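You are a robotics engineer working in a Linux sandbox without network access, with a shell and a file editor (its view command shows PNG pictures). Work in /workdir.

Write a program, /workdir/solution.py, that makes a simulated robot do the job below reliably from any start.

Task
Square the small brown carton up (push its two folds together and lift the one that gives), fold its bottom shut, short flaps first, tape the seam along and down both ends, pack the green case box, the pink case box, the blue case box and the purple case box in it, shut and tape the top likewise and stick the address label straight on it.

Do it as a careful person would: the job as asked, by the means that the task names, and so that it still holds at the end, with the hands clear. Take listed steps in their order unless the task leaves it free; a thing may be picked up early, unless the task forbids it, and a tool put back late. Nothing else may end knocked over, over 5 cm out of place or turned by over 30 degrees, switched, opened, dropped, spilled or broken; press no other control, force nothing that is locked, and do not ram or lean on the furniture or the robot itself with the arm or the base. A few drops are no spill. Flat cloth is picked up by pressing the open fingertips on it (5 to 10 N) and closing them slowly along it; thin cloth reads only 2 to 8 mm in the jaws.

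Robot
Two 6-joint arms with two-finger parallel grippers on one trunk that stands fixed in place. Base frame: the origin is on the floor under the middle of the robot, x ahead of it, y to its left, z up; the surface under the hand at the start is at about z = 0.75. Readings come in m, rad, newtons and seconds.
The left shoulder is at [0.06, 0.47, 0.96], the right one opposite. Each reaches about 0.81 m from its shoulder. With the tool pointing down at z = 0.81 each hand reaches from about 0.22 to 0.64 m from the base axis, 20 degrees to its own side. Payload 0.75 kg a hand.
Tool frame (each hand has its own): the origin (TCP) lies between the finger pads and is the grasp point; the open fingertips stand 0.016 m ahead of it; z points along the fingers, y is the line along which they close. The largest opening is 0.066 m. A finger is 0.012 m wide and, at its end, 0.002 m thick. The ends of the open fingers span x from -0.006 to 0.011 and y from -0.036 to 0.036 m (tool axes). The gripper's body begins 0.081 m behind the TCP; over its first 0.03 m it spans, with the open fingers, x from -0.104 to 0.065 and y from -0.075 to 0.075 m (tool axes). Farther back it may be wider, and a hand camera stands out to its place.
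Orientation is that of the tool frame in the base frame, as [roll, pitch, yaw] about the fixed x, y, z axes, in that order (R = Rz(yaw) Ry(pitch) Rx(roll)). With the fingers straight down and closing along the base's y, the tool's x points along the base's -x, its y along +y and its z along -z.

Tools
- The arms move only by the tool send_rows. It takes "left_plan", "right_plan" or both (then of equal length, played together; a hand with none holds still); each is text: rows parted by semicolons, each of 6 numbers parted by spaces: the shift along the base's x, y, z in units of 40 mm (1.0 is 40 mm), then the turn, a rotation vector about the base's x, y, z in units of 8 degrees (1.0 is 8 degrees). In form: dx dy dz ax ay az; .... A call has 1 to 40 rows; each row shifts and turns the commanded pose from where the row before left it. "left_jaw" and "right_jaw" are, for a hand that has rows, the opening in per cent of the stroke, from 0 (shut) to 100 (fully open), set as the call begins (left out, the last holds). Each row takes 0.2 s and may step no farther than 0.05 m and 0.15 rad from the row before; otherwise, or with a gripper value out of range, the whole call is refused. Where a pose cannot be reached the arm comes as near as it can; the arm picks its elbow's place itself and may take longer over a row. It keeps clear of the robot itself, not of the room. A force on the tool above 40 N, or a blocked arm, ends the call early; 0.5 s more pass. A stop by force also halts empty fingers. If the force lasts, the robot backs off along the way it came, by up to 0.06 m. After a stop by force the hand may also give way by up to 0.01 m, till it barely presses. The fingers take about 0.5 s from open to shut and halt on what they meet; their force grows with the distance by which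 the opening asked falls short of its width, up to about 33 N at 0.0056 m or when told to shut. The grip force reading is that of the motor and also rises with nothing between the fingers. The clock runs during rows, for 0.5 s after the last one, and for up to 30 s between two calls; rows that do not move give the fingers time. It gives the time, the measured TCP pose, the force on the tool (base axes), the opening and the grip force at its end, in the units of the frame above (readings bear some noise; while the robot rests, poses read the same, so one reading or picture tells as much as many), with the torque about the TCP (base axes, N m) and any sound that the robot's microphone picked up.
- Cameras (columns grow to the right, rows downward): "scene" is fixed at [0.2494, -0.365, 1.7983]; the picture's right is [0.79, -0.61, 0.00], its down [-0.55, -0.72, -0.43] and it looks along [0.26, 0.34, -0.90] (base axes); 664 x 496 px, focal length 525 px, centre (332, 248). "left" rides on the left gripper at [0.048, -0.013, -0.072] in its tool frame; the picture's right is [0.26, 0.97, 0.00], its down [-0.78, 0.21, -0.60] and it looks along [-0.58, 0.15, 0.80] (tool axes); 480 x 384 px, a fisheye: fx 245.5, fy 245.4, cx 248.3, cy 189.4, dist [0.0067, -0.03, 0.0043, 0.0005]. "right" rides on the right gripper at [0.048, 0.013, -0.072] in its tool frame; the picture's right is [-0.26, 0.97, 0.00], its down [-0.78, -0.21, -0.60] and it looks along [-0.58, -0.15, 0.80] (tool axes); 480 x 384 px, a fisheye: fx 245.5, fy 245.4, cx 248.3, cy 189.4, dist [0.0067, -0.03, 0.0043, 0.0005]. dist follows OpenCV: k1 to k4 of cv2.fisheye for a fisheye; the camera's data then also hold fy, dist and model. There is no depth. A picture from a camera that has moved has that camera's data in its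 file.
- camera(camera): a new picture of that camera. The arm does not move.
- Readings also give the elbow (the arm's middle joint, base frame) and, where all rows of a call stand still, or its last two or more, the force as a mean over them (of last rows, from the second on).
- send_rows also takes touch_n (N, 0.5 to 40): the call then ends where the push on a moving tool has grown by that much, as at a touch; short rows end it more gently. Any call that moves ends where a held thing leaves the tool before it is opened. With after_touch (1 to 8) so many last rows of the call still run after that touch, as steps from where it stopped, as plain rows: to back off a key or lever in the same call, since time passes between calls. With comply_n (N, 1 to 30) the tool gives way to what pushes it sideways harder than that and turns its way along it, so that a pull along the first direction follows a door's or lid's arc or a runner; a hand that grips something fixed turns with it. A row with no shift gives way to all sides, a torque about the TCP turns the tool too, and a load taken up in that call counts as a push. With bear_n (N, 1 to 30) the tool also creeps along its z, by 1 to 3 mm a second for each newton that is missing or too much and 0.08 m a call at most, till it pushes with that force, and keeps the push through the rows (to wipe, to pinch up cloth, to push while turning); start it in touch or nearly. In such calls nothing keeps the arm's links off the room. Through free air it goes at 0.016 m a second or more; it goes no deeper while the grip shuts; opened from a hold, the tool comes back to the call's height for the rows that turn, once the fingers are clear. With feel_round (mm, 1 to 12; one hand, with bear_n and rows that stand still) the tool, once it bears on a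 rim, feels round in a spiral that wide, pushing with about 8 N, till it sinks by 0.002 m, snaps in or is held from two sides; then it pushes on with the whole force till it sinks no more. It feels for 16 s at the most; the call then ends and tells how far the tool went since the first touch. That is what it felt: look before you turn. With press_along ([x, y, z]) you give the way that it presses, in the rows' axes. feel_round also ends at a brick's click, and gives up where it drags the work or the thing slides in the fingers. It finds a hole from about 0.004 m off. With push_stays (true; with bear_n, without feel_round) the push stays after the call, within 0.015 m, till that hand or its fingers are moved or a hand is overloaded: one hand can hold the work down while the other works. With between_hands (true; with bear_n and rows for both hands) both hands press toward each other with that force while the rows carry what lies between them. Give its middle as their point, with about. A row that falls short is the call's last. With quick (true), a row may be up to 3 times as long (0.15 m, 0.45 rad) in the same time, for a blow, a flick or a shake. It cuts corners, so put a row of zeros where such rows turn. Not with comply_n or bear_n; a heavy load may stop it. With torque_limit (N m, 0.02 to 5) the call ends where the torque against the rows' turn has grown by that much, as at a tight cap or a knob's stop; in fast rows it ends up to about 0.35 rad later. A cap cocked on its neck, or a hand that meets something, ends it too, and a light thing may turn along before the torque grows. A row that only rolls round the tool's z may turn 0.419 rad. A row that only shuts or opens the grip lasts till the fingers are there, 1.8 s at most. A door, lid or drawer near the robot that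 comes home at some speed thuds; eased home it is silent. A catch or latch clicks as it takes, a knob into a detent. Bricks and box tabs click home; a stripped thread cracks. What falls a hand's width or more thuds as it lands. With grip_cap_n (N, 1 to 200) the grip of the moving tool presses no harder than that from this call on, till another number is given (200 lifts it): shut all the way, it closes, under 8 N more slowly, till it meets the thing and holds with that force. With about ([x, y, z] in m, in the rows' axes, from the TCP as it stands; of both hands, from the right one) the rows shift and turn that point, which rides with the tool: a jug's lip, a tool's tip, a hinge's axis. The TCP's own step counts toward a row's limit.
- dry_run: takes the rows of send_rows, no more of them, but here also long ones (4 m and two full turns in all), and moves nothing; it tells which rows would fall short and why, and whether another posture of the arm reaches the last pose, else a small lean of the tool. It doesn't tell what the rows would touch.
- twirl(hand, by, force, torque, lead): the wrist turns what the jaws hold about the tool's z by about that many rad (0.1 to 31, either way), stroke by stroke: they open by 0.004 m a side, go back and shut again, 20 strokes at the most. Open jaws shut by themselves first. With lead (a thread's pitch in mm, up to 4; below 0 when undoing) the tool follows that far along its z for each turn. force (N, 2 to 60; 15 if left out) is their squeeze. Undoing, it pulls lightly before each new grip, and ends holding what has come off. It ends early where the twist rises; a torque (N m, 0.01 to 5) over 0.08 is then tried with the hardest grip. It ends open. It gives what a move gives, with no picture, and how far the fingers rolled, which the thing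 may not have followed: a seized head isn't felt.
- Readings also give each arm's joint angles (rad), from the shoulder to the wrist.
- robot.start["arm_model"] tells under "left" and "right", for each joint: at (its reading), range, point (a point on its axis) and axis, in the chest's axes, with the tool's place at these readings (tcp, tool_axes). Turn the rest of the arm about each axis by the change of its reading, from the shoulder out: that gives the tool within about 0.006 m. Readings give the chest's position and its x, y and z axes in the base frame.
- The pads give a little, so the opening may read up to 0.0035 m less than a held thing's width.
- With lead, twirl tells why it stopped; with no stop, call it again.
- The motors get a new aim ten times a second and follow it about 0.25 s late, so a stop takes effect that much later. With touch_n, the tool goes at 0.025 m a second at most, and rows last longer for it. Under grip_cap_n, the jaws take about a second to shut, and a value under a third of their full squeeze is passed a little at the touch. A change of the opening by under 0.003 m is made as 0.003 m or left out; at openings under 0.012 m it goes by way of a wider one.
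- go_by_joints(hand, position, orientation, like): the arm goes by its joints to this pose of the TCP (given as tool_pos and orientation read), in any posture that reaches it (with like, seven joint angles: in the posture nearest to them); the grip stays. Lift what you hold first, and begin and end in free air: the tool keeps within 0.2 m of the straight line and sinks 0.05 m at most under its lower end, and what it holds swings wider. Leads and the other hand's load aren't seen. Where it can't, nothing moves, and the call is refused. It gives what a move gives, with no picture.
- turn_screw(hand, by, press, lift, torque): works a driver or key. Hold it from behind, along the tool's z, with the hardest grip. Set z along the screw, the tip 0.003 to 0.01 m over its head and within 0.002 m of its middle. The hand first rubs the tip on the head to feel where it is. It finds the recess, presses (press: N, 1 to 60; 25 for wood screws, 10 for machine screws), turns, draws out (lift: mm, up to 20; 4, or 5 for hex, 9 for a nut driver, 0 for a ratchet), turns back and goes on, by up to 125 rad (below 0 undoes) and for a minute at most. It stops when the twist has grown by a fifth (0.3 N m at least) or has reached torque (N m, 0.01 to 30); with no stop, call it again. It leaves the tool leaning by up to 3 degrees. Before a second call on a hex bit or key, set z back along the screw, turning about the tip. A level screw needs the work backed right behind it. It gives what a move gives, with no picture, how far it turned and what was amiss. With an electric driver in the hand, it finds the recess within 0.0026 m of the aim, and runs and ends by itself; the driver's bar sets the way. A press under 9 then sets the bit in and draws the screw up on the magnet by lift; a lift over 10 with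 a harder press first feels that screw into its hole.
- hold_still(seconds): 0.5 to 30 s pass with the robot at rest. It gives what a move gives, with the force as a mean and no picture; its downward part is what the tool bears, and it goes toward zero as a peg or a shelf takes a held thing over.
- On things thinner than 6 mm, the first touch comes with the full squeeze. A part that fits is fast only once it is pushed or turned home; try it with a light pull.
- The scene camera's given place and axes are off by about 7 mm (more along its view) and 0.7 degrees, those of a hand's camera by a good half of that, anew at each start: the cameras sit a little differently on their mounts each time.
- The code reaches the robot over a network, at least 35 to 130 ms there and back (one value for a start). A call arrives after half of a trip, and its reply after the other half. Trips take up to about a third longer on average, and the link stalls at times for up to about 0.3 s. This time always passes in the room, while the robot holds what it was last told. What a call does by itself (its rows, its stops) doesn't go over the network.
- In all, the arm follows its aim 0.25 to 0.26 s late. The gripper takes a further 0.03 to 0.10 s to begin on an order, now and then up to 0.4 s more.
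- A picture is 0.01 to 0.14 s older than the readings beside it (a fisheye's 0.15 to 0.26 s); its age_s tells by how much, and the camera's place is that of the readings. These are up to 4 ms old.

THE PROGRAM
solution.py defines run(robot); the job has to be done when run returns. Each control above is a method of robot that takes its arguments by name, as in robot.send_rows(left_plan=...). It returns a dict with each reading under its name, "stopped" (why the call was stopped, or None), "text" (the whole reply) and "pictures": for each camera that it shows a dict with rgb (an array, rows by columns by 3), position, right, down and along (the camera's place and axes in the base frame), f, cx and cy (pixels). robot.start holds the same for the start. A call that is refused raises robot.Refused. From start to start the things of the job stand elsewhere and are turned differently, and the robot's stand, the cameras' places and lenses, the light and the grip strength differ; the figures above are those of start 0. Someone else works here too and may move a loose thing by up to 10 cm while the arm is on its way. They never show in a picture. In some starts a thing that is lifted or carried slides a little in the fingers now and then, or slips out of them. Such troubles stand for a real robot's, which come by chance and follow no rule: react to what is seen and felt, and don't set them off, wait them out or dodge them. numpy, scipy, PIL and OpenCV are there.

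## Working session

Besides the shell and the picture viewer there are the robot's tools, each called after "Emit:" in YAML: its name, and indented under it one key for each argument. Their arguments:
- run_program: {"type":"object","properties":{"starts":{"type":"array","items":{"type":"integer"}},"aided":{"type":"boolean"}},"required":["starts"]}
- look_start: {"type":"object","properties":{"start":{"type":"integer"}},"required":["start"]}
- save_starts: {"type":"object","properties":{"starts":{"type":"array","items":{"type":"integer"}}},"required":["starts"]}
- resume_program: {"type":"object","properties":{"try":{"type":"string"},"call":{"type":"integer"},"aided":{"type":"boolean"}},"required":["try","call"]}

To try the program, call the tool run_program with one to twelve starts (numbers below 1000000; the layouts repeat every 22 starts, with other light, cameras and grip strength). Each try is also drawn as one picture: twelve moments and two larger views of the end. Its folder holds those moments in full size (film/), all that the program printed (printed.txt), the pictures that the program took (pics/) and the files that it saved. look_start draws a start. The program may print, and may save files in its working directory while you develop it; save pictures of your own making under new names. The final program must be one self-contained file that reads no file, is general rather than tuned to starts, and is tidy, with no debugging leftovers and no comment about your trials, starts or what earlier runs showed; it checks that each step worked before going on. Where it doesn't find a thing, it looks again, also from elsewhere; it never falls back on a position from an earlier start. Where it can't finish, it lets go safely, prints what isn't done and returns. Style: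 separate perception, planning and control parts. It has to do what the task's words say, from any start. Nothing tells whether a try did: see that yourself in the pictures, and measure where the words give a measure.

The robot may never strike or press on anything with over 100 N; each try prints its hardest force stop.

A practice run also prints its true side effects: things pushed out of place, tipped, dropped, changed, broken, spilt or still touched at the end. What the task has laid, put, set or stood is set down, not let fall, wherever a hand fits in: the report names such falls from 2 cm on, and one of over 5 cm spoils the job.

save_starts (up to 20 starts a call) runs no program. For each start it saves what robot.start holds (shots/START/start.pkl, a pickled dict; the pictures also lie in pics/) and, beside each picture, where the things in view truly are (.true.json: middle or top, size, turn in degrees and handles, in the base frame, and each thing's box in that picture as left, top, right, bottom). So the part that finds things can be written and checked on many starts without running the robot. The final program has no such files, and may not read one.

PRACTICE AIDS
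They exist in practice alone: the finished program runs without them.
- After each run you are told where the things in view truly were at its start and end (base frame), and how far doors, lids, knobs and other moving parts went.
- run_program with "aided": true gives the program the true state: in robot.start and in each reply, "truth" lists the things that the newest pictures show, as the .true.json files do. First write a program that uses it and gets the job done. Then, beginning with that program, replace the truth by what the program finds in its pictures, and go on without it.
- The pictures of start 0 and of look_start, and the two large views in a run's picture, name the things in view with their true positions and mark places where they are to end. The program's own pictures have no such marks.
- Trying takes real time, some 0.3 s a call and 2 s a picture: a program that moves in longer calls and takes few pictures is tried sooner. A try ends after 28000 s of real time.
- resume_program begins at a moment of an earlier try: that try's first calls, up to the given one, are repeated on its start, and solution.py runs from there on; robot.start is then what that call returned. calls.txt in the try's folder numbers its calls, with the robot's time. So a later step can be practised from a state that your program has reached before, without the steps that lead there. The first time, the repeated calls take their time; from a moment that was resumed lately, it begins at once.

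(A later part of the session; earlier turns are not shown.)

View /workdir/view/a.png

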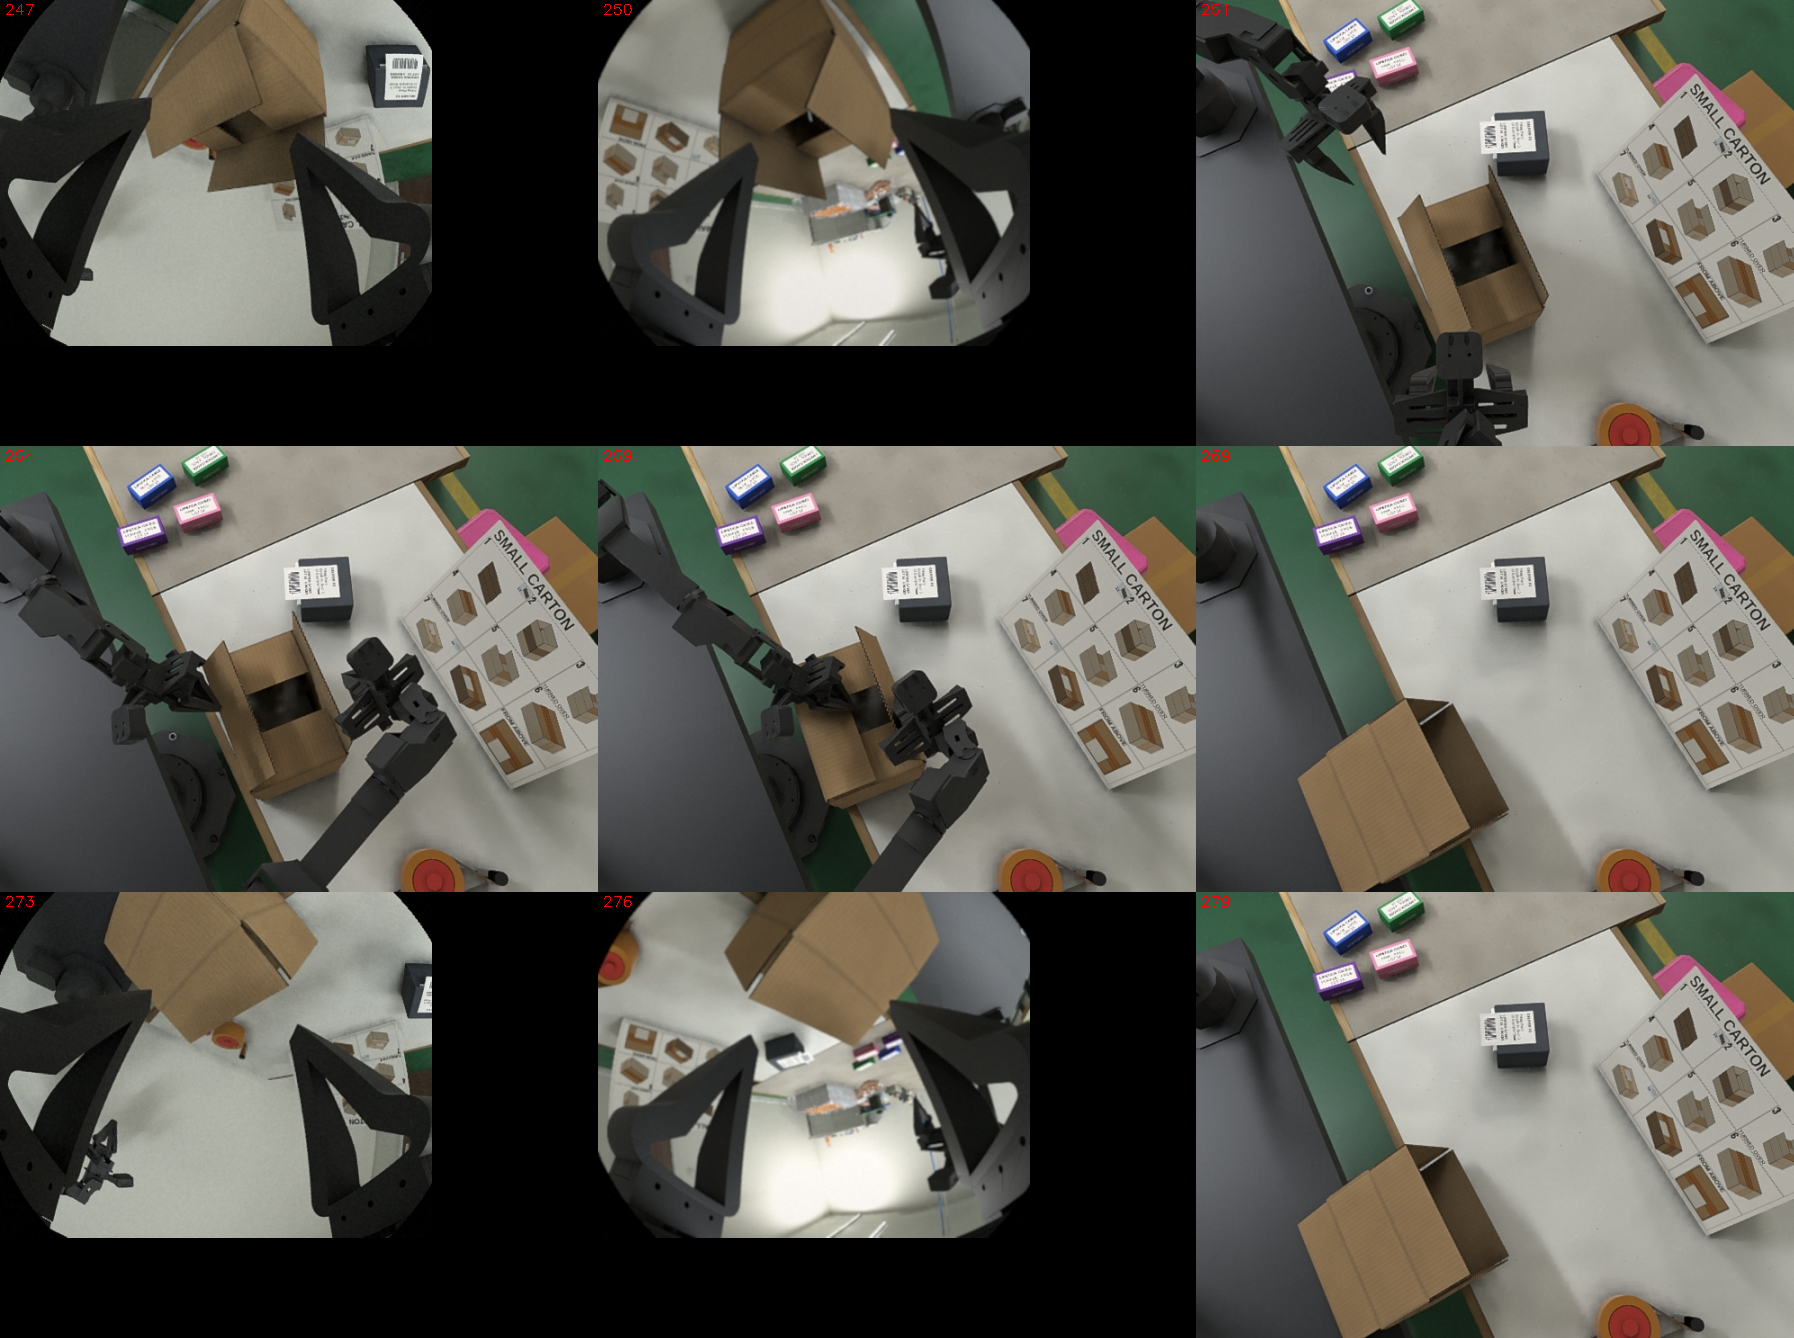

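```bash
cd /workdir && cat final/g_boxes.py | sed -n 1,110p; cat final/h_erecting.py
```

```text
# ======================================================================================
# The steps: moving the boxes
# ======================================================================================

BOX_GRIP, BOX_WEIGHT = 12, 0.8
GAP_UNDER_BOX = 0.008
PACKING_TILT = 19
FLAT_THICKNESS = 0.008
HELD_DOUBT = (0.005, 0.001, 0.005, 2.5, 7, 2.5)
LEANS = (0, -15, 15, -30, 30, -45, 45, -55, 55)
HALF_TURNS = ((0, 0), (0, 180))
CARRYING_LAZINESS = 0.6


def box_grip(lean, flip, skew=0):
    """The tool's pose in a box's frame: the jaws close on its long sides, a little above its middle."""
    return with_tip((0, 0, 0.002), rx(skew) @ ry(lean) @ frame(-Z, flip * Y))


def backed(pose, back, up=0.0):
    return shifted(pose, Z * up - pose[1][:, 2] * back)


def corners(shape):
    p = shape.panels
    return np.concatenate([p[:, 0] + a * p[:, 1] + b * p[:, 2] for a in (0, 0.25, 0.5, 0.75, 1) for b in (0, 0.5, 1)])


class Skill:
    """What the steps have in common."""

    def __init__(self, body, scout):
        self.body, self.scout, self.world, self.arms = body, scout, body.world, body.arms

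    @property
    def carton(self):
        return Carton(self.world['carton'])

    @property
    def doubt(self):
        """How far the standing carton's numbers may be off."""
        upper = self.carton.upper
        return carton_doubt(place=0.008, yaw=3, shear=4 if upper.max() < 45 else 1.5, upper=2 * (upper.min() < 85))

    def refine(self, doubt, *cameras):
        """With the hands near it: makes sure that the carton is still there, and takes up its place more closely."""
        before = self.carton
        if not self.scout.sees('carton', doubt, *cameras) or norm(self.carton.middle - before.middle) > 0.014:
            raise Trouble('the carton is not where it was')

    def confirm(self):
        """Makes sure, as far as the arms let it be seen from above, that the carton has not been moved."""
        trial = copy.deepcopy(self.world)
        trial.expect('carton', trial['carton'], carton_doubt(place=0.006, yaw=2))
        seen = trial.learn(self.body.view('scene'))['carton']
        if seen is False or norm(trial['carton'][:2] - self.carton.middle[:2]) > 0.009:
            raise Trouble('the carton is not where it was')

    def still_there(self, name, before, *cameras, leave=None):
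        """Tells whether a thing that a hand is about to take still lies as it did. If not, it is found anew;
        before that, `leave` names a hand and the pose to which it draws back."""
        seen = self.scout.sees(name, LYING_DOUBT, *cameras)
        now = self.world[name]
        if seen and norm(now[:2] - before[:2]) < 0.015 and abs(wrap(now[3] - before[3])) < 7:
            return True
        if leave:
            self.body.move(**dict([leave]))
        if not seen:
            self.scout.locate(name)
        return False

    def reach_in(self, hand, pose, back):
        """Lowers the open fingers about a thing. Where they land on something instead, the hand draws back."""
        self.body.move(0.03, **{hand: pose})
        if self.arms[hand].lag[2] > 0.008:
            self.body.move(**{hand: back})
            return False
        self.body.settle(hand, within=0.0025, tries=2)
        return True

    def holding(self, hand, pose):
        """The tool's pose at which the held thing has that pose."""
        return compose(pose, inverse(self.arms[hand].load.pose))

    def _lost(self, hand):
        """Tells whether the load has left the fingers; if so, it is to be looked for on the table."""
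        arm = self.arms[hand]
        if arm.load is None or arm.load.name == 'label' or arm.gap > 0.015:
            return False
        self.scout.lying.add(arm.load.name)
        self.world.fallen.add(arm.load.name)
        arm.load = None
        return True

    def _check_grip(self, hand):
        if self._lost(hand):
            raise Trouble(f'the {hand} hand has lost what it held')

    def check_load(self, hand, camera=None, doubt=HELD_DOUBT, backdrop=None):
        """Makes sure that the hand still holds its load. Tells whether a camera shows how that lies in the fingers."""
        self.body.move(**{hand: []}, rest=0.4)
        self._check_grip(hand)
        arm = self.arms[hand]
        load = arm.load
        view = self.scout.view = self.body.view(camera or hand)
        pose = fit_held(view, load.shape, compose(arm.pose, load.pose), inverse(load.pose)[0], doubt, backdrop)
        if pose is not None:
            load.pose = compose(inverse(arm.pose), pose)
        return pose is not None

# ======================================================================================
# The steps: squaring the carton up, standing it on end, sliding it and turning it over
# ======================================================================================

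FOLDING_STATION = (0.408, -0.11, -4.0)
PACKING_STATION = (0.405, 0.05, 0.0)
TAPING_STATION = (0.435, -0.16, 55.0)
CORNER_JAWS = 0.040
# While the carton is squared up: angles of its end walls, and how far each hand leans at them.
STOP_LEANS = ((45, 55, 65, 74, 80), (24, 30, 36, 44, 50))
LIFTER_LEANS = ((38, 45, 55, 65, 74, 80, 88), (5, 0, -8, -18, -25, -30, -32))
FIRST_SQUEEZE, MOST_SQUEEZE = 20, 28
FINGER_FLANK = np.array([-0.00916, 0, 0.005])
FLAT_DOUBT = carton_doubt(place=0.004, yaw=1.5)
TUBE_DOUBT = carton_doubt(place=0.012, yaw=4, shear=6, upper=2, lower=2)
STANDING_DOUBT = carton_doubt(place=0.012, yaw=4, shear=3, upper=2, lower=2)


class Erecting(Skill):
    """Brings the carton into shape and into place."""

    def __init__(self, body, scout):
        super().__init__(body, scout)
        self.squeeze = FIRST_SQUEEZE

    def room_for(self, cartons):
        """How near the other things come to the carton in any of those states."""
        others = Shape.joined([self.world.shape(name) for name in self.scout.lying - {'carton'}])
        return min(others.distance(corners(carton.shape)).min() for carton in cartons)

    @staticmethod
    def opened(flat, angle, shift=0.0):
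        """The lying carton with its end walls at that angle to the table, the wall under it shifted along."""
        slide = flat.along * (HALF_WIDTH * (-sin(flat.shear) - cos(angle)) + shift)
        return flat.but(place=(flat.middle + slide)[:2], shear=angle - 90)

    def _shift(self, flat):
        """How far the carton is slid along as it opens, for the right hand to reach over it."""
        return min(0.0, -0.14 - self.opened(flat, 90).middle[1])

    def _squaring_cost(self, flat):
        states = [flat] + [self.opened(flat, angle, self._shift(flat)) for angle in (60, 90, 135)]
        right_tip = flat.middle - flat.along * 0.23
        gun = self.world.shape('gun').distance(right_tip[None] + Z * 0.02)[0]
        return (max(0, 1 - self.room_for(states) / 0.025) * 4 + max(0, 1 - gun / 0.05) * 4 + abs(flat.yaw) / 12
                + abs(flat.middle[0] - 0.42) / 0.04 + max(0, abs(flat.middle[1] + 0.19) - 0.04) / 0.04)

    def better_place(self):
        """The flat carton where both hands reach it and it has room to open, unless it lies about as well now."""
        flat = self.carton
        goals = [flat.but(place=(x, y), yaw=0) for x in (0.385, 0.40, 0.42) for y in np.arange(-0.28, -0.05, 0.03)]
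        goal = min(goals, key=lambda g: self._squaring_cost(g) + 3 * norm(g.middle - flat.middle))
        better = self._squaring_cost(flat) > self._squaring_cost(goal) + 0.8
        return goal if better and norm(goal.middle - flat.middle) > 0.01 else None

    def place_flat(self):
        self.scout.park('left')
        self.scout.locate('carton', FLAT_DOUBT)
        flat, goal = self.carton, self.better_place()
        if goal:
            spot = np.r_[(flat.middle - flat.along * 0.02)[:2], TABLE + 2 * CARD]
            dragged = self.drag('right', 'carton', spot, np.r_[goal.middle[:2], 0], 9, 0.05)
            self.world.expect('carton', dragged, FLAT_DOUBT)
            self.scout.park('right')
            self.scout.locate('carton', FLAT_DOUBT * 4)

    def square(self):
        """The left fingers stop the fold that lies on the table while the right ones push the other fold toward
        it and lift it, the harder the oftener it has not given. The walls are then bent well past upright, so that
        they spring back to square."""
        body, flat = self.body, self.carton
        shift, along = self._shift(flat), flat.along
        first = 2 if flat.is_flat else 90 + flat.shear
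        felt = dict.fromkeys(HANDS, 0.0)
        # Tilted so, the left wrist neither comes straight nor has to reach too far.
        tilt = np.interp(flat.yaw, (-18, -12, 0, 20), (0.3, 0.18, 0.18, -0.16))

        def foot(offset):
            return np.r_[self.opened(self.carton, 90).middle[:2], TABLE] + along * offset

        def stop(angle, moved=0.0, height=0.0):
            lean = np.interp(angle, *STOP_LEANS)
            axes = frame(-flat.up * tilt - along * sin(lean) - Z * cos(lean), -flat.up)
            return with_tip(foot(HALF_LENGTH + 0.006 + moved + felt['left']) + Z * height, axes)

        def lifter(angle, moved=0.0, height=0.0, lean=None):
            lean = np.interp(angle, *LIFTER_LEANS) if lean is None else lean
            fold = foot(moved + felt['right'] - HALF_LENGTH - 2 * HALF_WIDTH * cos(angle))
            axes = frame(along * sin(lean) - Z * cos(lean) - flat.up * np.interp(angle, (25, 90), (0, 0.25)), flat.up)
            return fold + Z * (0.005 + 2 * HALF_WIDTH * sin(angle) + height) - axes @ FINGER_FLANK, axes

        def both(angle, force, stop_press=12.0, press=0.0, share=0.0, height=0.0):
            """At that angle of the end walls: the squeeze, how hard each hand presses down, the share of the shift."""
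            angle = max(angle, first)
            left = (*stop(angle, shift * share, 0.003 * (share > 0)), -along * force - Z * stop_press)
            return left, (*lifter(angle, shift * share, height), along * force - Z * press)

        def go(*steps, speed=0.05):
            body.move(speed, 25, left=[left for left, _ in steps], right=[right for _, right in steps])

        def outside(height):
            return {'left': stop(first, 0.008, height), 'right': lifter(first, -0.008, height)}

        for hand in HANDS:
            body.approach(hand, lambda: [outside(0.05)[hand], outside(0.015)[hand]], [(0,)], 0)
        self.refine(FLAT_DOUBT, 'left', 'right', 'scene')
        body.move(**outside(0.012))
        body.settle(*HANDS)
        body.move(0.02, **{hand: (*pose, -2 * Z) for hand, pose in outside(0).items()})
        if flat.is_flat:
            go(both(2, 7, 2, 2), speed=0.02)
            felt = {hand: arm.lag @ along for hand, arm in self.arms.items()}
            go(both(2, 1, 6, 2), both(2, 1, 12, 2))
            most, self.squeeze = self.squeeze, min(self.squeeze + 4, MOST_SQUEEZE)
            go(both(2, 12, 12, 1), both(5, most - 4), both(9, most - 2), both(14, most), both(20, most), both(27, 14),
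               speed=0.035)
            go(both(38, 9, 4))
            if self.arms['right'].lag @ along > 0.005 or self.arms['left'].lag[2] > 0.007:
                self.scout.rule_out_mishap(self.opened(self.carton, 38))
        else:
            go(both(first, 3, 4), both(27, 6, 4), both(38, 6, 4), speed=0.035)
        go(both(45, 7, 0, 0, 0.45), both(55, 6, 0, 0, 1), both(65, 5, 0, 2, 1), both(74, 4, 0, 4, 1),
           both(80, 3, 0, 6, 1, -0.002), both(88, 3, 0, 10, 1, -0.004))
        away = stop(90, shift + 0.03, 0.015)
        body.move(left=[away, shifted(away, along * 0.09 + Z * 0.05)])
        over = [(*lifter(angle, shift, -0.004), along * 3 - Z * 10) for angle in (97, 105, 113, 120, 128, 137)]
        body.move(0.04, right=over, rest=7)
        back = ((130, 0, -30), (118, 0, -30), (105, 0, -28), (95, 0.002, -20), (84, 0.01, -10))
        body.move(0.025, right=[lifter(angle, shift, height, lean) for angle, height, lean in back])
        body.move(right=shifted(self.arms['right'].wanted, -along * 0.04 + Z * 0.05))
        self.scout.verify(self.opened(self.carton, 90, shift), TUBE_DOUBT)

    def stand_up(self):
        """Pinches the topmost bottom flap, lifts the carton by it and swings it upright about its far lower edge."""
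        body, tube, arm = self.body, self.carton, self.arms['right']
        goal = self.station(tube.but(roll=0, shear=0), FOLDING_STATION)
        foot = goal.at(0, HALF_WIDTH + 0.002, -LONG_RIM - FLAP)
        to_pinch = np.array([0.174, 0, 0.105 + LONG_RIM + FLAP])

        def make(yaw, flip, last_bend):
            def hand(place, carton_yaw, roll, bend):
                return place, rz(carton_yaw) @ ry(roll + bend) @ rx(yaw) @ frame(-Z, flip * X)

            start = self.carton.at(0, -0.087, 0.105)
            hanging = foot + rz(goal.yaw) @ ry(-38) @ to_pinch + Z * 0.012
            poses = []
            for share in np.linspace(0, 1, 5):
                place = start + (hanging - start) * [share, share, min(1, 1.2 * share)]
                poses.append(hand(place, tube.yaw + (goal.yaw - tube.yaw) * share, 52 * share - 90, 12 * (1 - share)))
            for share in np.linspace(0, 1, 5):
                place = foot + rz(goal.yaw) @ ry(38 * share - 38) @ (to_pinch - X * 0.05 * sin(last_bend * share))
                poses.append(hand(place - Z * 0.002, goal.yaw, 38 * share - 38, -last_bend * share))
            return [backed(poses[0], 0.075), *poses, backed(poses[-1], 0.065)]

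        options = [(abs(yaw - 25) / 40 + bend / 15, yaw, flip, bend)
                   for yaw in (15, 25, 35, 45) for flip in (1, -1) for bend in (0, 8, 16)]
        arguments = body.approach('right', make, options, 0.046, without=['carton'])
        self.refine(TUBE_DOUBT / 3, 'right', 'scene')
        poses = make(*arguments)
        body.move(right=poses[:2])
        body.settle('right')
        body.move(jaws={'right': 0}, grip=10, rest=1.4)
        body.move(0.06, 17, right=poses[2:-1], rest=0.4)
        body.move(jaws={'right': 0.05}, rest=0.6)
        body.move(right=poses[-1], grip=200)
        self.scout.verify(goal, STANDING_DOUBT)

    def station(self, carton, wish):
        """The carton at that station (x, y, yaw), or as near to it as other things allow."""
        tried = [carton.but(place=(wish[0] + dx, wish[1] + dy), yaw=wish[2])
                 for dx in (0, -0.015) for dy in (0, -0.02, -0.04, 0.02, 0.04)]
        return min(tried, key=lambda c: max(0, 0.03 - self.room_for([c])) * 4 + norm(c.middle[:2] - wish[:2]))

    def stands_at(self, wish):
        now, goal = self.carton, self.station(self.carton, wish)
        return norm(goal.middle - now.middle) < 0.014 and abs(goal.yaw - now.yaw) < 5

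    def slide(self, wish):
        """Takes the standing carton between both hands and slides it to the station."""
        self.scout.examine(self.doubt)
        if not self.stands_at(wish):
            self._slide(self.station(self.carton, wish))
            self.scout.examine(self.doubt)

    def _carry(self, goal, stages, holds, options, opening):
        """Both hands take the carton through the stages: each a share of the way to the goal, a lift, a gap between
        fingers and card, and a squeeze. `holds(hand, carton, gap, *option)` gives a hand's pose and way of pushing."""
        body, chosen = self.body, {}

        def states(start):
            turned = np.r_[np.ones(5), np.zeros(9)] * (goal.numbers - start.numbers)
            return [Carton(start.numbers + turned * share).but(lift=lift) for share, lift, _, _ in stages]

        def way(hand, cartons, *option):
            held = [holds(hand, carton, gap, *option) for carton, (_, _, gap, _) in zip(cartons, stages)]
            return [(*pose, push * force) for (pose, push), (*_, force) in zip(held, stages)]

        cartons = states(self.carton)
        for hand in HANDS:
            make = functools.partial(way, hand, cartons)
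            fit = clear_options(hand, make, options(hand), [carton.shape for carton in cartons], opening, 0.002, 0.02)
            chosen[hand] = body.approach(hand, make, fit, opening, without=['carton', OTHER[hand]])
        self.confirm()
        body.settle(*HANDS)
        ways = {hand: way(hand, states(self.carton), *chosen[hand]) for hand in HANDS}
        body.move(0.03, **{hand: poses[1] for hand, poses in ways.items()}, rest=0.4)
        body.move(0.04, 18, **{hand: poses[2:-2] for hand, poses in ways.items()})
        body.move(0.02, **{hand: poses[-2:] for hand, poses in ways.items()})
        goal = goal.but(upper=90).turned_over() if goal.roll else goal
        self.world.expect('carton', goal.numbers, self.world.doubt('carton'))
        self.scout.park(*HANDS)

    @staticmethod
    def _clasp(hand, carton, gap, roll, pitch):
        """Both open fingertips on an end wall. They grip card only if they stand nearly square on it."""
        out = carton.along * SIDE[hand]
        axes = rz(carton.yaw) @ ry(carton.roll) @ pointing(-Y * SIDE[hand], pitch * cos(carton.roll), roll)
        to_open_end = 0.022 * (1 if carton.upper.sum() < carton.lower.sum() else -1)
        return with_tip(carton.at(SIDE[hand] * (HALF_LENGTH + CARD + gap), 0, to_open_end), axes), -out

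    @staticmethod
    def _corner(hand, carton, gap, bearing, follow, pitch, roll):
        """The half-open jaws astride an upright corner: the left far one or the right near one."""
        normals = SIDE[hand] * np.array([carton.along, -carton.near])
        corner = carton.at(0, 0, 0.025 * (carton.lower.min() > 45)) + np.array([END, HALF_WIDTH + CARD]) @ normals
        axes = pointing(rz(bearing + follow * carton.yaw) @ Y * -SIDE[hand], pitch, roll)
        for normal in normals:
            outer = np.sign(axes[:, 1] @ normal) * CORNER_JAWS / 2
            corner = corner + normal * (gap - min(axes @ [x, outer, 0] @ normal for x in (-0.006, 0.011)))
        return with_tip(corner, axes), level(carton.middle - corner)

    def _slide(self, goal):
        """A carton that is turned far is beyond a clasp and is taken by its corners, if flaps keep it square."""
        now = self.carton
        stages = [(0, 0, 0.018, 0), *[(share, 0, 0, 7) for share in (0, 0.25, 0.5, 0.75, 1, 1)], (1, 0, 0.018, 0)]
        loose = max(now.upper.max(), now.lower.max()) < 45
        clasps = [(0, roll, 7) for roll in (0, 30, -30)]
        if loose or max(abs(now.yaw), abs(goal.yaw)) < 20:
            try:
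                return self._carry(goal, stages, self._clasp, lambda hand: clasps, WIDE)
            except NoRoom:
                if loose:
                    raise

        def options(hand):
            for option in itertools.product(range(-50, 11, 10), (1, 0.7), (25, 35, 45, 55), (0, 20, 40, 60)):
                across = [self._corner(hand, carton, 0, *option)[0][1][:, 1] @ carton.out[:2].T
                          for carton in (now, goal)]
                skew = max(abs(heading(v * np.sign(v[0])) - 45) for v in across)
                if skew < 24:
                    yield (skew / 20 + abs(option[3]) / 80 + (option[2] > 45) / 2, *option)

        self._carry(goal, stages, self._corner, options, CORNER_JAWS)

    def turn_over(self):
        """Clasps the end walls between both hands' open fingertips, lifts the carton and rolls it half round."""
        self.scout.examine(self.doubt)
        now = self.carton
        goal = self.station(now, PACKING_STATION).but(roll=-180 if now.roll < 0 else 180)
        shares = np.linspace(0, 1, 13)
        high = TABLE + math.hypot(LONG_RIM + FLAP, HALF_WIDTH + CARD) + 0.015
        lifts = [high - now.but(roll=now.roll + share * (goal.roll - now.roll)).middle[2] for share in shares]
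        stages = [(0, 0, 0.02, 0), (0, 0, 0, 9), *[(share, lift, 0, 9) for share, lift in zip(shares, lifts)],
                  (1, 0.008, 0, 9), (1, -0.002, 0, 9), (1, -0.002, 0.02, 0)]
        options = [(abs(pitch) / 10, roll, pitch) for roll in range(-180, 180, 30) for pitch in (0, 6)]
        self._carry(goal, stages, self._clasp, lambda hand: options, WIDE)
        self.scout.verify(self.carton, self.doubt)
```

```bash
cd /workdir && sed -n 110,330p final/g_boxes.py
```

```text
    def back_off(self, hand):
        """Ends any push, lets go of what is no load, and draws the hand back by the clearest of a few ways."""
        body, arm = self.body, self.arms[hand]
        body.move(**{hand: []}, rest=1.0)
        self._lost(hand)
        if np.abs(arm.joints - PARKED[hand]).max() < 0.2:
            return
        arm.goal, arm.trim = arm.joints, np.zeros(6)
        jaws = {hand: max(arm.opening, min(arm.gap + 0.014, WIDE))} if arm.load is None else {}
        body.move(0.03, **{hand: arm.goal}, jaws=jaws, rest=0.4)
        room, here = body.room(hand), arm.wanted
        ways = [nearest(hand, backed(here, back, up), arm.goal)
                for back, up in ((0.05, 0.01), (0.04, 0.03), (0.02, 0.05), (0, 0.06))]
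        ways = [q for q in ways if q is not None and np.abs(q - arm.goal).max() < 0.8]
        if ways:
            body.move(0.03, **{hand: max(ways, key=lambda q: room.clearance(q) + room.clearance((q + arm.goal) / 2))})

    def drag(self, hand, name, spot, goal, force, opening):
        """Presses the fingertips on a spot of a thing's top and slides it to the goal (x, y, yaw). They grip the
        better, the steeper they stand."""
        now = self.world[name]
        middle, swing = np.r_[now[:2], 0], goal[2] - now[3]

        def make(bearing, pitch, roll, push=0):
            axes = pointing(rz(bearing) @ X, pitch, roll)
            path = [with_tip(middle + share * np.r_[goal[:2] - now[:2], 0] + rz(share * swing) @ (spot - middle),
                             rz(share * swing) @ axes) for share in (0, 0.5, 1)]
            way = np.r_[unit(goal[:2] - now[:2]) * 0.3, -1]
            on = [(*shifted(pose, Z * (0.004 + 0.005 * cos(pitch))), push * (way if k else -Z))
                  for k, pose in enumerate(path)]
            return [shifted(path[0], Z * 0.04), shifted(path[0], Z * 0.015), *on, shifted(path[-1], Z * 0.04)]

        options = [((90 - pitch) / 15, bearing, pitch, roll) for bearing in range(-90, 91, 15)
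                   for pitch in (88, 78, 68, 60, 53, 46) for roll in (0, 180)]
        arguments = self.body.approach(hand, make, options, opening, without=[name])
        poses = make(*arguments, force)
        self.body.move(**{hand: poses[1]})
        self.body.settle(hand)
        self.body.move(0.03, **{hand: poses[2]}, rest=0.4)
        self.body.move(0.04, 15, **{hand: poses[3:5]}, rest=0.4)
        here = self.arms[hand].pose
        self.body.move(0.04, **{hand: [(*here, -0.5 * force * Z), shifted(here, Z * 0.05)]})
        now[[0, 1, 3]] = goal
        return now


class Boxes(Skill):
    """Picks boxes up and sets them down."""

    def __init__(self, body, scout):
        super().__init__(body, scout)
        self.packed, self.origins, self.awkward = set(), {}, set()
        self.slots, self.tidy = [(-1, -1), (-1, 1), (1, -1), (1, 1)], True

    def _to_box(self, colour, lean, flip, skew):
        grip = compose(rigid_pose(self.world[colour]), box_grip(lean, flip, skew))
        return [backed(grip, 0.03, 0.025), backed(grip, 0.005, 0.022), grip, shifted(grip, Z * 0.06)]

    @staticmethod
    def _to_place(held, numbers):
        down = compose(rigid_pose(numbers), inverse(held))
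        return [shifted(down, Z * 0.06), shifted(down, Z * GAP_UNDER_BOX)]

    def _grips_to(self, hand, colour, places):
        """The grips by which the hand can take the box up and set it down at one of the places. Those cost
        least that need little turning of the joints in between, which keeps the box low and steady."""
        room, grips = self.body.room(hand, [colour, OTHER[hand]], WIDE), []
        for lean, flip in itertools.product(LEANS, (1, -1)):
            with contextlib.suppress(NoRoom):
                skews = [(abs(lean) / 90 + abs(skew) / 15, lean, flip, skew) for skew in (0, -9, 9)]
                grip, q, cost = choose(room, functools.partial(self._to_box, colour), skews, PARKED[hand], 0.002)
                setting_down = functools.partial(self._to_place, inverse(box_grip(lean, flip)))
                cost += choose(room, setting_down, places, q, 0.005, laziness=CARRYING_LAZINESS)[2]
                grips.append((cost, *grip))
        return grips

    def pick(self, hand, colour, grips):
        """Takes the box up by one of those grips; tells whether it lay there and is held now."""
        body, arm = self.body, self.arms[hand]
        before = self.world[colour]
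        grip = body.approach(hand, functools.partial(self._to_box, colour), grips, WIDE, 0.002, without=[colour])
        body.settle(hand, within=0.003, tries=1)
        if not self.still_there(colour, before, hand, 'scene'):
            return False
        poses = self._to_box(colour, *grip)
        body.move(**{hand: poses[1]})
        body.settle(hand)
        if not (self.still_there(colour, self.world[colour], hand, leave=(hand, poses[0]))
                and self.reach_in(hand, poses[2], poses[0])):
            return False
        body.move(jaws={hand: 0}, grip=BOX_GRIP, rest=1.2)
        if abs(arm.gap - before[6]) > 0.005:
            widths = [width for width in BOX[1:] if abs(arm.gap - width) <= 0.005]
            body.move(jaws={hand: WIDE}, rest=0.6)
            body.move(**{hand: poses[3]})
            if widths:
                # From afar a box on its broad side and one on its narrow side can look alike; the jaws tell.
                box = resting_box(*self.world[colour][[0, 1, 3]], widths[0], before[4])
                self.world.expect(colour, box, 2 * LYING_DOUBT)
                return False
            self.world.forget(colour)
            self.world.fallen.add(colour)
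            raise Trouble(f'the {colour} box was not gripped')
        held = compose(inverse(arm.pose), rigid_pose(self.world[colour]))
        arm.load = Load(colour, (held[0] * [1, 0, 1], box_grip(*grip[:2])[1].T),
                        Shape.block((0, 0, 0), box_size(before[6]), colour), box_balls(before[6]), BOX_WEIGHT)
        self.origins[colour] = self.world[colour]
        self.world.forget(colour)
        self.scout.lying.discard(colour)
        body.move(**{hand: poses[3]}, rest=0.6)
        self._check_grip(hand)
        return True

    def put(self, hand, places):
        """Sets the held box on the table at the best of the places, each a cost and the box's numbers."""
        body, arm = self.body, self.arms[hand]
        make = functools.partial(self._to_place, arm.load.pose)
        room = body.room(hand, opening=WIDE, bare=True)
        (numbers,), q, _ = choose(room, make, places, arm.goal, 0.002, laziness=CARRYING_LAZINESS)
        body.travel(hand, q)
        above, near = make(numbers)
        body.move(**{hand: near})
        body.settle(hand, within=0.003, tries=1)
        body.move(0.03, **{hand: shifted(near, -Z * (GAP_UNDER_BOX + 0.002))})
        self._check_grip(hand)
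        body.move(jaws={hand: WIDE}, rest=0.6)
        self.world.expect(arm.load.name, numbers, LYING_DOUBT)
        self.scout.lying.add(arm.load.name)
        arm.load = None
        body.move(**{hand: above})

    def _places(self, hand, colour):
        """Free places for a box: aside for the left hand, and between the hands for the right one.
        The flat carton serves as a place, too."""
        if hand == 'left':
            spots = [(4 * abs(x - 0.4) + 3 * y, x, y)
                     for x in (0.33, 0.40, 0.47, 0.54) for y in (0.44, 0.50, 0.56, 0.62)]
        else:
            spots = [(6 * abs(y - 0.02), x, y) for x in (0.34, 0.38, 0.42) for y in np.arange(-0.04, 0.13, 0.03)]
        others = [name for name in self.world.things if name not in (colour, 'carton')]
        width = (self.world if colour in self.world else self.origins)[colour][6]
        shape, card, places = Shape.joined([self.world.shape(name) for name in others]), self.world.shape('carton'), []
        for (cost, x, y), swing in itertools.product(spots, (0, -15, 15) if hand == 'left' else range(-90, 90, 15)):
            box = resting_box(x, y, heading([x, y, 0] - shoulder('left')) + swing, width)
            points = corners(BUILD[colour](box))
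            to_card = card.distance(points[points[:, 2] < TABLE + 0.001] + Z * FLAT_THICKNESS)
            on_card = to_card.max() < 0.006
            apart = all(norm(self.world[name][:2] - [x, y]) > 0.115 for name in others)
            if apart and shape.distance(points).min() > 0.018 and (on_card or to_card.min() > 0.018):
                box[2] += FLAT_THICKNESS * on_card
                places += [(cost + abs(swing) / 60, box + [0, 0, 0, half, 0, 0, 0]) for half in (0, 180)]
        return places

    def _draw_near(self, colour):
        """Slides a box that no hand can grip toward a shoulder and away from other things, as far as there is room."""
        now, tried = self.world[colour], []
        others = Shape.joined([self.world.shape(name) for name in self.world.things if name != colour])
        points, axes = corners(self.world.shape(colour)), rigid_pose(now)[1]
        for hand, bearing in itertools.product(HANDS, range(-100, 101, 20)):
            away = (now[:3] - shoulder(hand)) * [1, 1, 0]
            way = -rz(bearing) @ unit(away)
            spot = now[:3] + Z * (now[2] - TABLE) + axes[:, 0] * 0.025 * (way @ axes[:, 0])
            for length in np.arange(0.02, 0.17, 0.02):
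                gap, line = others.distance(points + way * length).min(), away + way * length
                if gap < min(0.012, others.distance(points).min()) or now[0] + way[0] * length < 0.35:
                    break
                reach = norm(line) - 0.1 * abs(cos(now[3] - heading(line))) ** 3
                cost = max(reach, 0.53) + 0.1 * length + 0.5 * norm(away) + max(0, 0.05 - gap)
                tried.append((cost, hand, spot, np.r_[(now[:3] + way * length)[:2], now[3]]))
        self.scout.park(*HANDS)
        for _, hand, spot, goal in sorted(tried, key=lambda t: t[0])[:30]:
            with contextlib.suppress(NoRoom):
                self.world.expect(colour, self.drag(hand, colour, spot, goal, 5, 0), 3 * LYING_DOUBT)
                self.scout.park(hand)
                return self.scout.locate(colour, 3 * LYING_DOUBT)
        raise Trouble(f'the {colour} box cannot be reached')

    def in_way(self, depth=1.0):
        """The boxes on the table, less far ahead than `depth`, that don't lie ready at the left side yet."""
        boxes = {colour: self.world[colour] for colour in COLOURS if colour in self.world}
        astray = [colour for colour, box in boxes.items()
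                  if box[0] < depth and (box[1] < 0.39 or box[4] or colour in self.awkward)]
        return sorted(astray, key=lambda colour: -boxes[colour][1])

    def clear_away(self, colours):
        """Brings one of those boxes a stage nearer to its place at the left side."""
        for hand, colour in itertools.product(HANDS, colours):
            places = self._places(hand, colour)
            grips = self._grips_to(hand, colour, places)
            if grips:
                self.scout.park(OTHER[hand])
                if self.pick(hand, colour, grips):
                    self.put(hand, places)
                    self.awkward.discard(colour)
                    self.scout.look('scene')
                return
        self._draw_near(colours[0])

    def set_down_held(self):
        for hand, arm in self.arms.items():
            if arm.load is not None and arm.load.name in COLOURS:
                self.put(hand, self._places(hand, arm.load.name) + [(9, self.origins[arm.load.name])])

    def _into_slot(self, slot, width, held, half):
        """The way down into a corner of the carton. The box is tilted so that the hand stays between the flaps."""
        carton, poses = self.carton, []
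        height = TABLE + 2 * CARD + box_size(width) @ [0, sin(PACKING_TILT), cos(PACKING_TILT)] / 2
        for along, near, up, tilt in ((0.04, 0.02, 0.20, 0.3), (0.058, 0.032, 0.125, 1), (0.058, 0.030, 0.075, 1),
                                      (0.058, 0.028, 0.04, 1), (0.058, 0.032, GAP_UNDER_BOX, 1)):
            middle = np.r_[carton.at(along * slot[0], near * slot[1], 0)[:2], height + up]
            axes = rz(carton.yaw + 90) @ rx(PACKING_TILT * tilt * slot[1]) @ rz(half)
            poses.append(compose((middle, axes), inverse(held)))
        return poses

    def _grips_into(self, slot, width, carton):
        """The grips by which the left hand can lower a box into that corner."""
        room, grips = Room('left', hand_balls('left', width + 0.008), [carton.shape], self.world.wall), []
        for lean in range(-30, 31, 6):
            with contextlib.suppress(NoRoom):
                make = functools.partial(self._into_slot, slot, width, inverse(box_grip(lean, 1)))
```

```bash
cd /workdir && cat build.py; ls final tools exp | head -80; cat final/d_planning.py
```

```text
#!/usr/bin/env python3
"""build.py [final] | [from=RUNNO:step] [until=step] [trace=a,b] [truths=1] [looks=1] [extra=file]"""
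import sys,glob,pickle,re
src=''.join(open(f).read() for f in sorted(glob.glob('/workdir/final/[a-y]_*.py')))
if sys.argv[1:]!=['final']:
    D=dict(a.split('=') for a in sys.argv[1:])
    for k in D:
        if D[k].isdigit(): D[k]=int(D[k])
    if 'trace' in D: D['trace']=D['trace'].split(',')
    if 'from' in D:
        no,step=D.pop('from').split(':'); d=glob.glob('/workdir/runs/%s*'%(no if '_' in no else no.zfill(3)))
        d=[x for x in d if x.endswith(no)] if '_' in no else d; assert len(d)==1,d
        D['resume']=d[0]+'/ck_%s.pkl'%step
        print('resume',d[0].split('/')[-1],re.search(r'== %s #(\d+)'%step,open((glob.glob(d[0]+'/log.txt')+[d[0]+'/printed.txt'])[0]).read()).group(1))
    src+='\nDEV=%r\n'%D+open('/workdir/tools/dev.py').read()
    if 'extra' in D: src+=open(D['extra']).read()
open('/workdir/solution.py','w').write(src)
exp:
bt.py
cal.py
drop.py
e1.py
e10.py
e11.py
e12.py
e13.py
e14.py
e15.py
e16.py
e17.py
e18.py
e19.py
e2.py
e20.py
e21.py
e22.py
e23.py
e24.py
e25.py
e26.py
e27.py
e28.py
e29.py
e3.py
e30.py
e31.py
e32.py
e33.py
e34.py
e35.py
e36.py
e37.py
e4.py
e5.py
e6.py
e7.py
e8.py
e9.py
gb.py
gp.py
gt.py
gt2.py
gt3.py
lt.py
snap.py
sq.py
w.py
x1.py
x2.py
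x3.py
x4.py
x5.py
x6.py
x7.py
x8.py
x9.py

final:
a_geometry.py
b_vision.py
c_things.py
d_planning.py
e_control.py
f_looking.py
g_boxes.py
h_erecting.py
i_folding.py
j_taping.py
k_label.py
y_job.py

tools:
C.py
F.py
T.py
calfit.py
calmodel.py
# ======================================================================================
# Planning: hand poses, and ways that keep clear of the room
# ======================================================================================

TIP = 0.016
WIDE = 0.066
# How far the wrist may be from the shoulder: at work, and where a run of poses begins.
REACH, FREE_REACH = 0.588, 0.596
FURNITURE = Shape.joined([Shape.block((-0.13, 0, 0.73), (0.60, 1.6, 0.20)),
                          Shape.block((-0.35, 0, 1.3), (0.2, 0.2, 1.0)),
                          Shape.block((0.90, -0.2, 0.88), (0.24, 1.0, 0.27))])
GUN_BALLS = np.array([[*GUN_ROLL + rz(a) @ X * 0.03, 0.033] for a in range(0, 360, 60)]
                     + [[x, 0.034, 0, 0.018] for x in np.arange(-0.28, -0.16, 0.025)]
                     + [[x, y, z, 0.014] for x, y in ((0, 0), (-0.012, 0.02), (-0.04, 0.015)) for z in (-0.015, 0.015)])


class NoRoom(Trouble):
    """No way was found for a move."""


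def box_balls(width):
    off = (box_size(width)[1:] - BOX[2]) * [0.7, 0.5]
    return np.array([[x, *side * off, 0.022] for x in (-0.033, 0, 0.033) for side in (-1, 1)])


def hand_balls(hand, opening):
    """The hand as balls (x, y, z, radius) in the tool's frame."""
    balls = [(x, y, -0.085, 0.016) for x in (-0.01, 0.01) for y in np.linspace(-0.06, 0.06, 7)]
    balls += [(0, 0, z, 0.036) for z in (-0.125, -0.16, -0.20)]
    balls += [(0.047, -0.013 * SIDE[hand], -0.083, 0.019), (-0.05, 0, -0.118, 0.02)]
    balls += [(-0.085, y, -0.122, 0.026) for y in (-0.008, 0.008)]
    for back in (0.002, 0.011, 0.022, 0.035, 0.050, 0.068):
        radius = 0.001 + 0.19 * back
        balls += [(x * (0.006 + 0.285 * back - radius), y * (opening / 2 + radius), TIP - back, radius)
                  for x in (-1, 1) for y in (-1, 1)]
    return np.array(balls)


def hand_gap(hand, pose, shape, opening, behind=0.01):
    """How near the hand, from so far behind its grasp point on, comes to a shape."""
    balls = hand_balls(hand, opening)
    balls = placed_balls(balls[balls[:, 2] < -behind], pose)
    return (shape.distance(balls[:, :3]) - balls[:, 3]).min()


def placed_balls(balls, pose):
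    return np.column_stack([pose[0] + balls[:, :3] @ pose[1].T, balls[:, 3]])


def arm_balls(hand, q, balls):
    """The hand's balls at these joint angles, and seven more along the forearm and the upper arm."""
    pose, points, _ = chain(hand, q)
    base, elbow, wrist = points[1:4]
    links = [[*elbow + (wrist - elbow) * share, 0.032] for share in (0.82, 0.62, 0.42, 0.2)]
    links += [[*base + (elbow - base) * share, 0.05] for share in (1.0, 0.7, 0.4)]
    return np.vstack([placed_balls(balls, pose), links])


def gaps(balls, others):
    """How far each ball is from the nearest of the others."""
    return (cdist(balls[:, :3], others[:, :3]) - others[:, 3]).min(1) - balls[:, 3]


class Room:
    """What an arm, with these balls for its hand and load, has to keep clear of. `wall` is the least y that is free.
    `top` is the direction in the tool's frame of the load's upper side, which may not be turned down."""

    def __init__(self, hand, balls, shapes, wall, other_arm=None, top=None):
        self.hand, self.balls, self.wall, self.other_arm, self.top = hand, balls, wall, other_arm, top
        self.shape = Shape.joined([FURNITURE, *shapes])

    def clearance(self, q):
        if self.top is not None and fk(self.hand, q)[1][2] @ self.top < -0.2:
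            return -1.0
        balls = arm_balls(self.hand, q, self.balls)
        least = (self.shape.distance(balls[:, :3]) - balls[:, 3]).min()
        outer = balls[:len(self.balls)][np.hypot(self.balls[:, 0], self.balls[:, 1]) > 0.045]
        least = min(least, gaps(outer, balls[-7:]).min() + 0.015,
                    (balls[:, 1:3] - balls[:, 3:] - [self.wall, TABLE]).min())
        if self.other_arm is not None:
            least = min(least, gaps(balls, self.other_arm).min() - 0.008)
        return least


def clear_options(hand, make, options, shapes, opening, least=0.004, behind=0.01):
    """Those options at whose poses the hand keeps clear of the shapes, one for each pose; tight ones cost more."""
    kept = []
    for cost, *arguments in options:
        gap = min(hand_gap(hand, pose[:2], shape, opening, behind) for pose, shape in zip(make(*arguments), shapes))
        if gap >= least:
            kept.append((cost + max(0, 1 - (gap - least) / 0.01), *arguments))
    return kept


def with_tip(tip, axes, across=0.0):
    """The pose that has its fingertip there; `across` picks a point off the middle, along the tool's y."""
    return np.array(tip) - axes @ [0, across, TIP], axes


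def tip_of(pose):
    return pose[0] + pose[1][:, 2] * TIP


def pointing(way, pitch, roll=0):
    """Axes of a hand that points along a level direction, pitched down; unrolled, its jaws close level."""
    return frame(way * cos(pitch) - Z * sin(pitch), np.cross(Z, way)) @ rz(roll)


def between(a, b, share):
    return a[0] + (b[0] - a[0]) * share, turn(rotvec(b[1] @ a[1].T) * share) @ a[1]


def nearest(hand, pose, q):
    """The joint angles for a pose that lie nearest to q, or None."""
    return min(ik(hand, pose[:2]), key=lambda found: np.abs(found - q).sum(), default=None)


def strain(hand, q):
    """From 0 up: how near joint angles come to their limits, to a straight wrist and to full reach."""
    to_limit = min((q - JOINT_MIN).min(), (JOINT_MAX - q).min())
    return (max(0, 1 - to_limit / 0.3) ** 2 + max(0, 1 - abs(q[4]) / 0.4) ** 2
            + max(0, (stretch(hand, fk(hand, q)) - 0.54) / 0.06) ** 2)


def postures(hand, poses):
    """Every run of joint angles that follows the poses without a jump."""
    dense = [poses[0][:2]]
    for a, b in zip(poses, poses[1:]):
        count = math.ceil(max(norm(b[0] - a[0]) / 0.04, norm(rotvec(b[1] @ a[1].T)) / 0.25, 1e-3))
        dense += [between(a, b, (k + 1) / count) for k in range(count)]
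    if stretch(hand, dense[0]) > FREE_REACH or any(stretch(hand, pose) > REACH for pose in dense[1:]):
        return
    for first in ik(hand, dense[0]):
        run = [first]
        for pose in dense[1:]:
            q = nearest(hand, pose, run[-1])
            if q is None or np.abs(q - run[-1]).max() > 0.9:
                break
            run.append(q)
        else:
            yield run


def choose(room, make, options, now, least=0.004, roomy=0.02, laziness=0.06):
    """Each option is a cost and the arguments from which `make` makes poses. Gives the arguments of the
    best one that the arm can follow in the clear, the joint angles with which it begins, and its whole cost."""
    hand = room.hand
    runs = [(cost + 2 * max(strain(hand, q) for q in run) + laziness * np.abs(run[0] - now).sum(), run, arguments)
            for cost, *arguments in options for run in postures(hand, make(*arguments))]
    best, result = np.inf, None
    for cost, run, arguments in sorted(runs, key=lambda r: r[0]):
        if cost >= best:
            break
        clearance = min(room.clearance(q) for q in run)
        cost += 2 * max(0, 1 - (clearance - least) / roomy) ** 2
        if clearance >= least and cost < best:
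            best, result = cost, (arguments, run[0], cost)
    if result is None:
        raise NoRoom(f'the {hand} hand has no room for the next move')
    return result


def free_way(room, start, goal, margin=0.025):
    """Joint angles to pass on the way from start to goal. Near either end less than the margin will do."""
    hand, rng = room.hand, np.random.default_rng(0)
    ends = [(fk(hand, q), min(margin, room.clearance(q))) for q in (start, goal)]

    def clear(a, b):
        count = math.ceil(max((np.abs(b - a) * [6, 6, 5, 2, 2, 1.5]).max() / 0.2, 1))
        for q in np.linspace(a, b, count + 1)[rng.permutation(count + 1)]:
            at = fk(hand, q)[0]
            if room.clearance(q) < min([margin] + [c + 0.2 * norm(at - pose[0]) for pose, c in ends]) - 0.002:
                return False
        return True

    stops = [start, goal]
    for (pose, _), q in zip(ends, (start, goal)):
        for back, up in ((0, 0.025), (0, 0.07), (0.06, 0), (0.05, 0.14), (0.12, 0.04)):
            stops.append(nearest(hand, shifted(pose, Z * up - pose[1][:, 2] * back), q))
    stops = stops[:2] + [q for q in stops[2:] if q is not None and stretch(hand, fk(hand, q)) < REACH]
    for extra in (0, 25, 60):
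        for _ in range(extra):
            q = start + (goal - start) * rng.random() + rng.normal(size=6) * [0.35, 0.35, 0.35, 0.3, 0.4, 0.3]
            q = np.clip(q - [0, 0.25, 0.1, 0, 0, 0], JOINT_MIN + 0.1, JOINT_MAX - 0.1)
            if room.clearance(q) > margin and stretch(hand, fk(hand, q)) < 0.58:
                stops.append(q)
        length = cdist(stops, stops, 'minkowski', w=[4, 4, 3, 1, 1, 0.4])
        queue, done = [(length[0, 1], 0.0, (0,))], set()
        while queue:
            _, gone, way = heapq.heappop(queue)
            if way[-1] in done or (len(way) > 1 and not clear(stops[way[-2]], stops[way[-1]])):
                continue
            if way[-1] == 1:
                return [stops[i] for i in way[1:]]
            done.add(way[-1])
            for i in set(range(len(stops))) - done:
                further = gone + length[way[-1], i] + 0.1
                heapq.heappush(queue, (further + length[i, 1], further, way + (i,)))
    raise NoRoom(f'the {hand} arm finds no free way')


def looking(hand, target, distance, bearing, elevation, roll=0):
    """The pose from which the hand's camera sees the target clear of the fingers, from that bearing."""
    sight = unit([-0.33, 0.09 * SIDE[hand], 0.94])
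    towards = pointing(-rz(bearing) @ X, elevation, roll)
    axes = towards @ frame(sight, Y).T
    return target - towards[:, 2] * distance - axes @ [0.048, -0.013 * SIDE[hand], -0.072], axes
```

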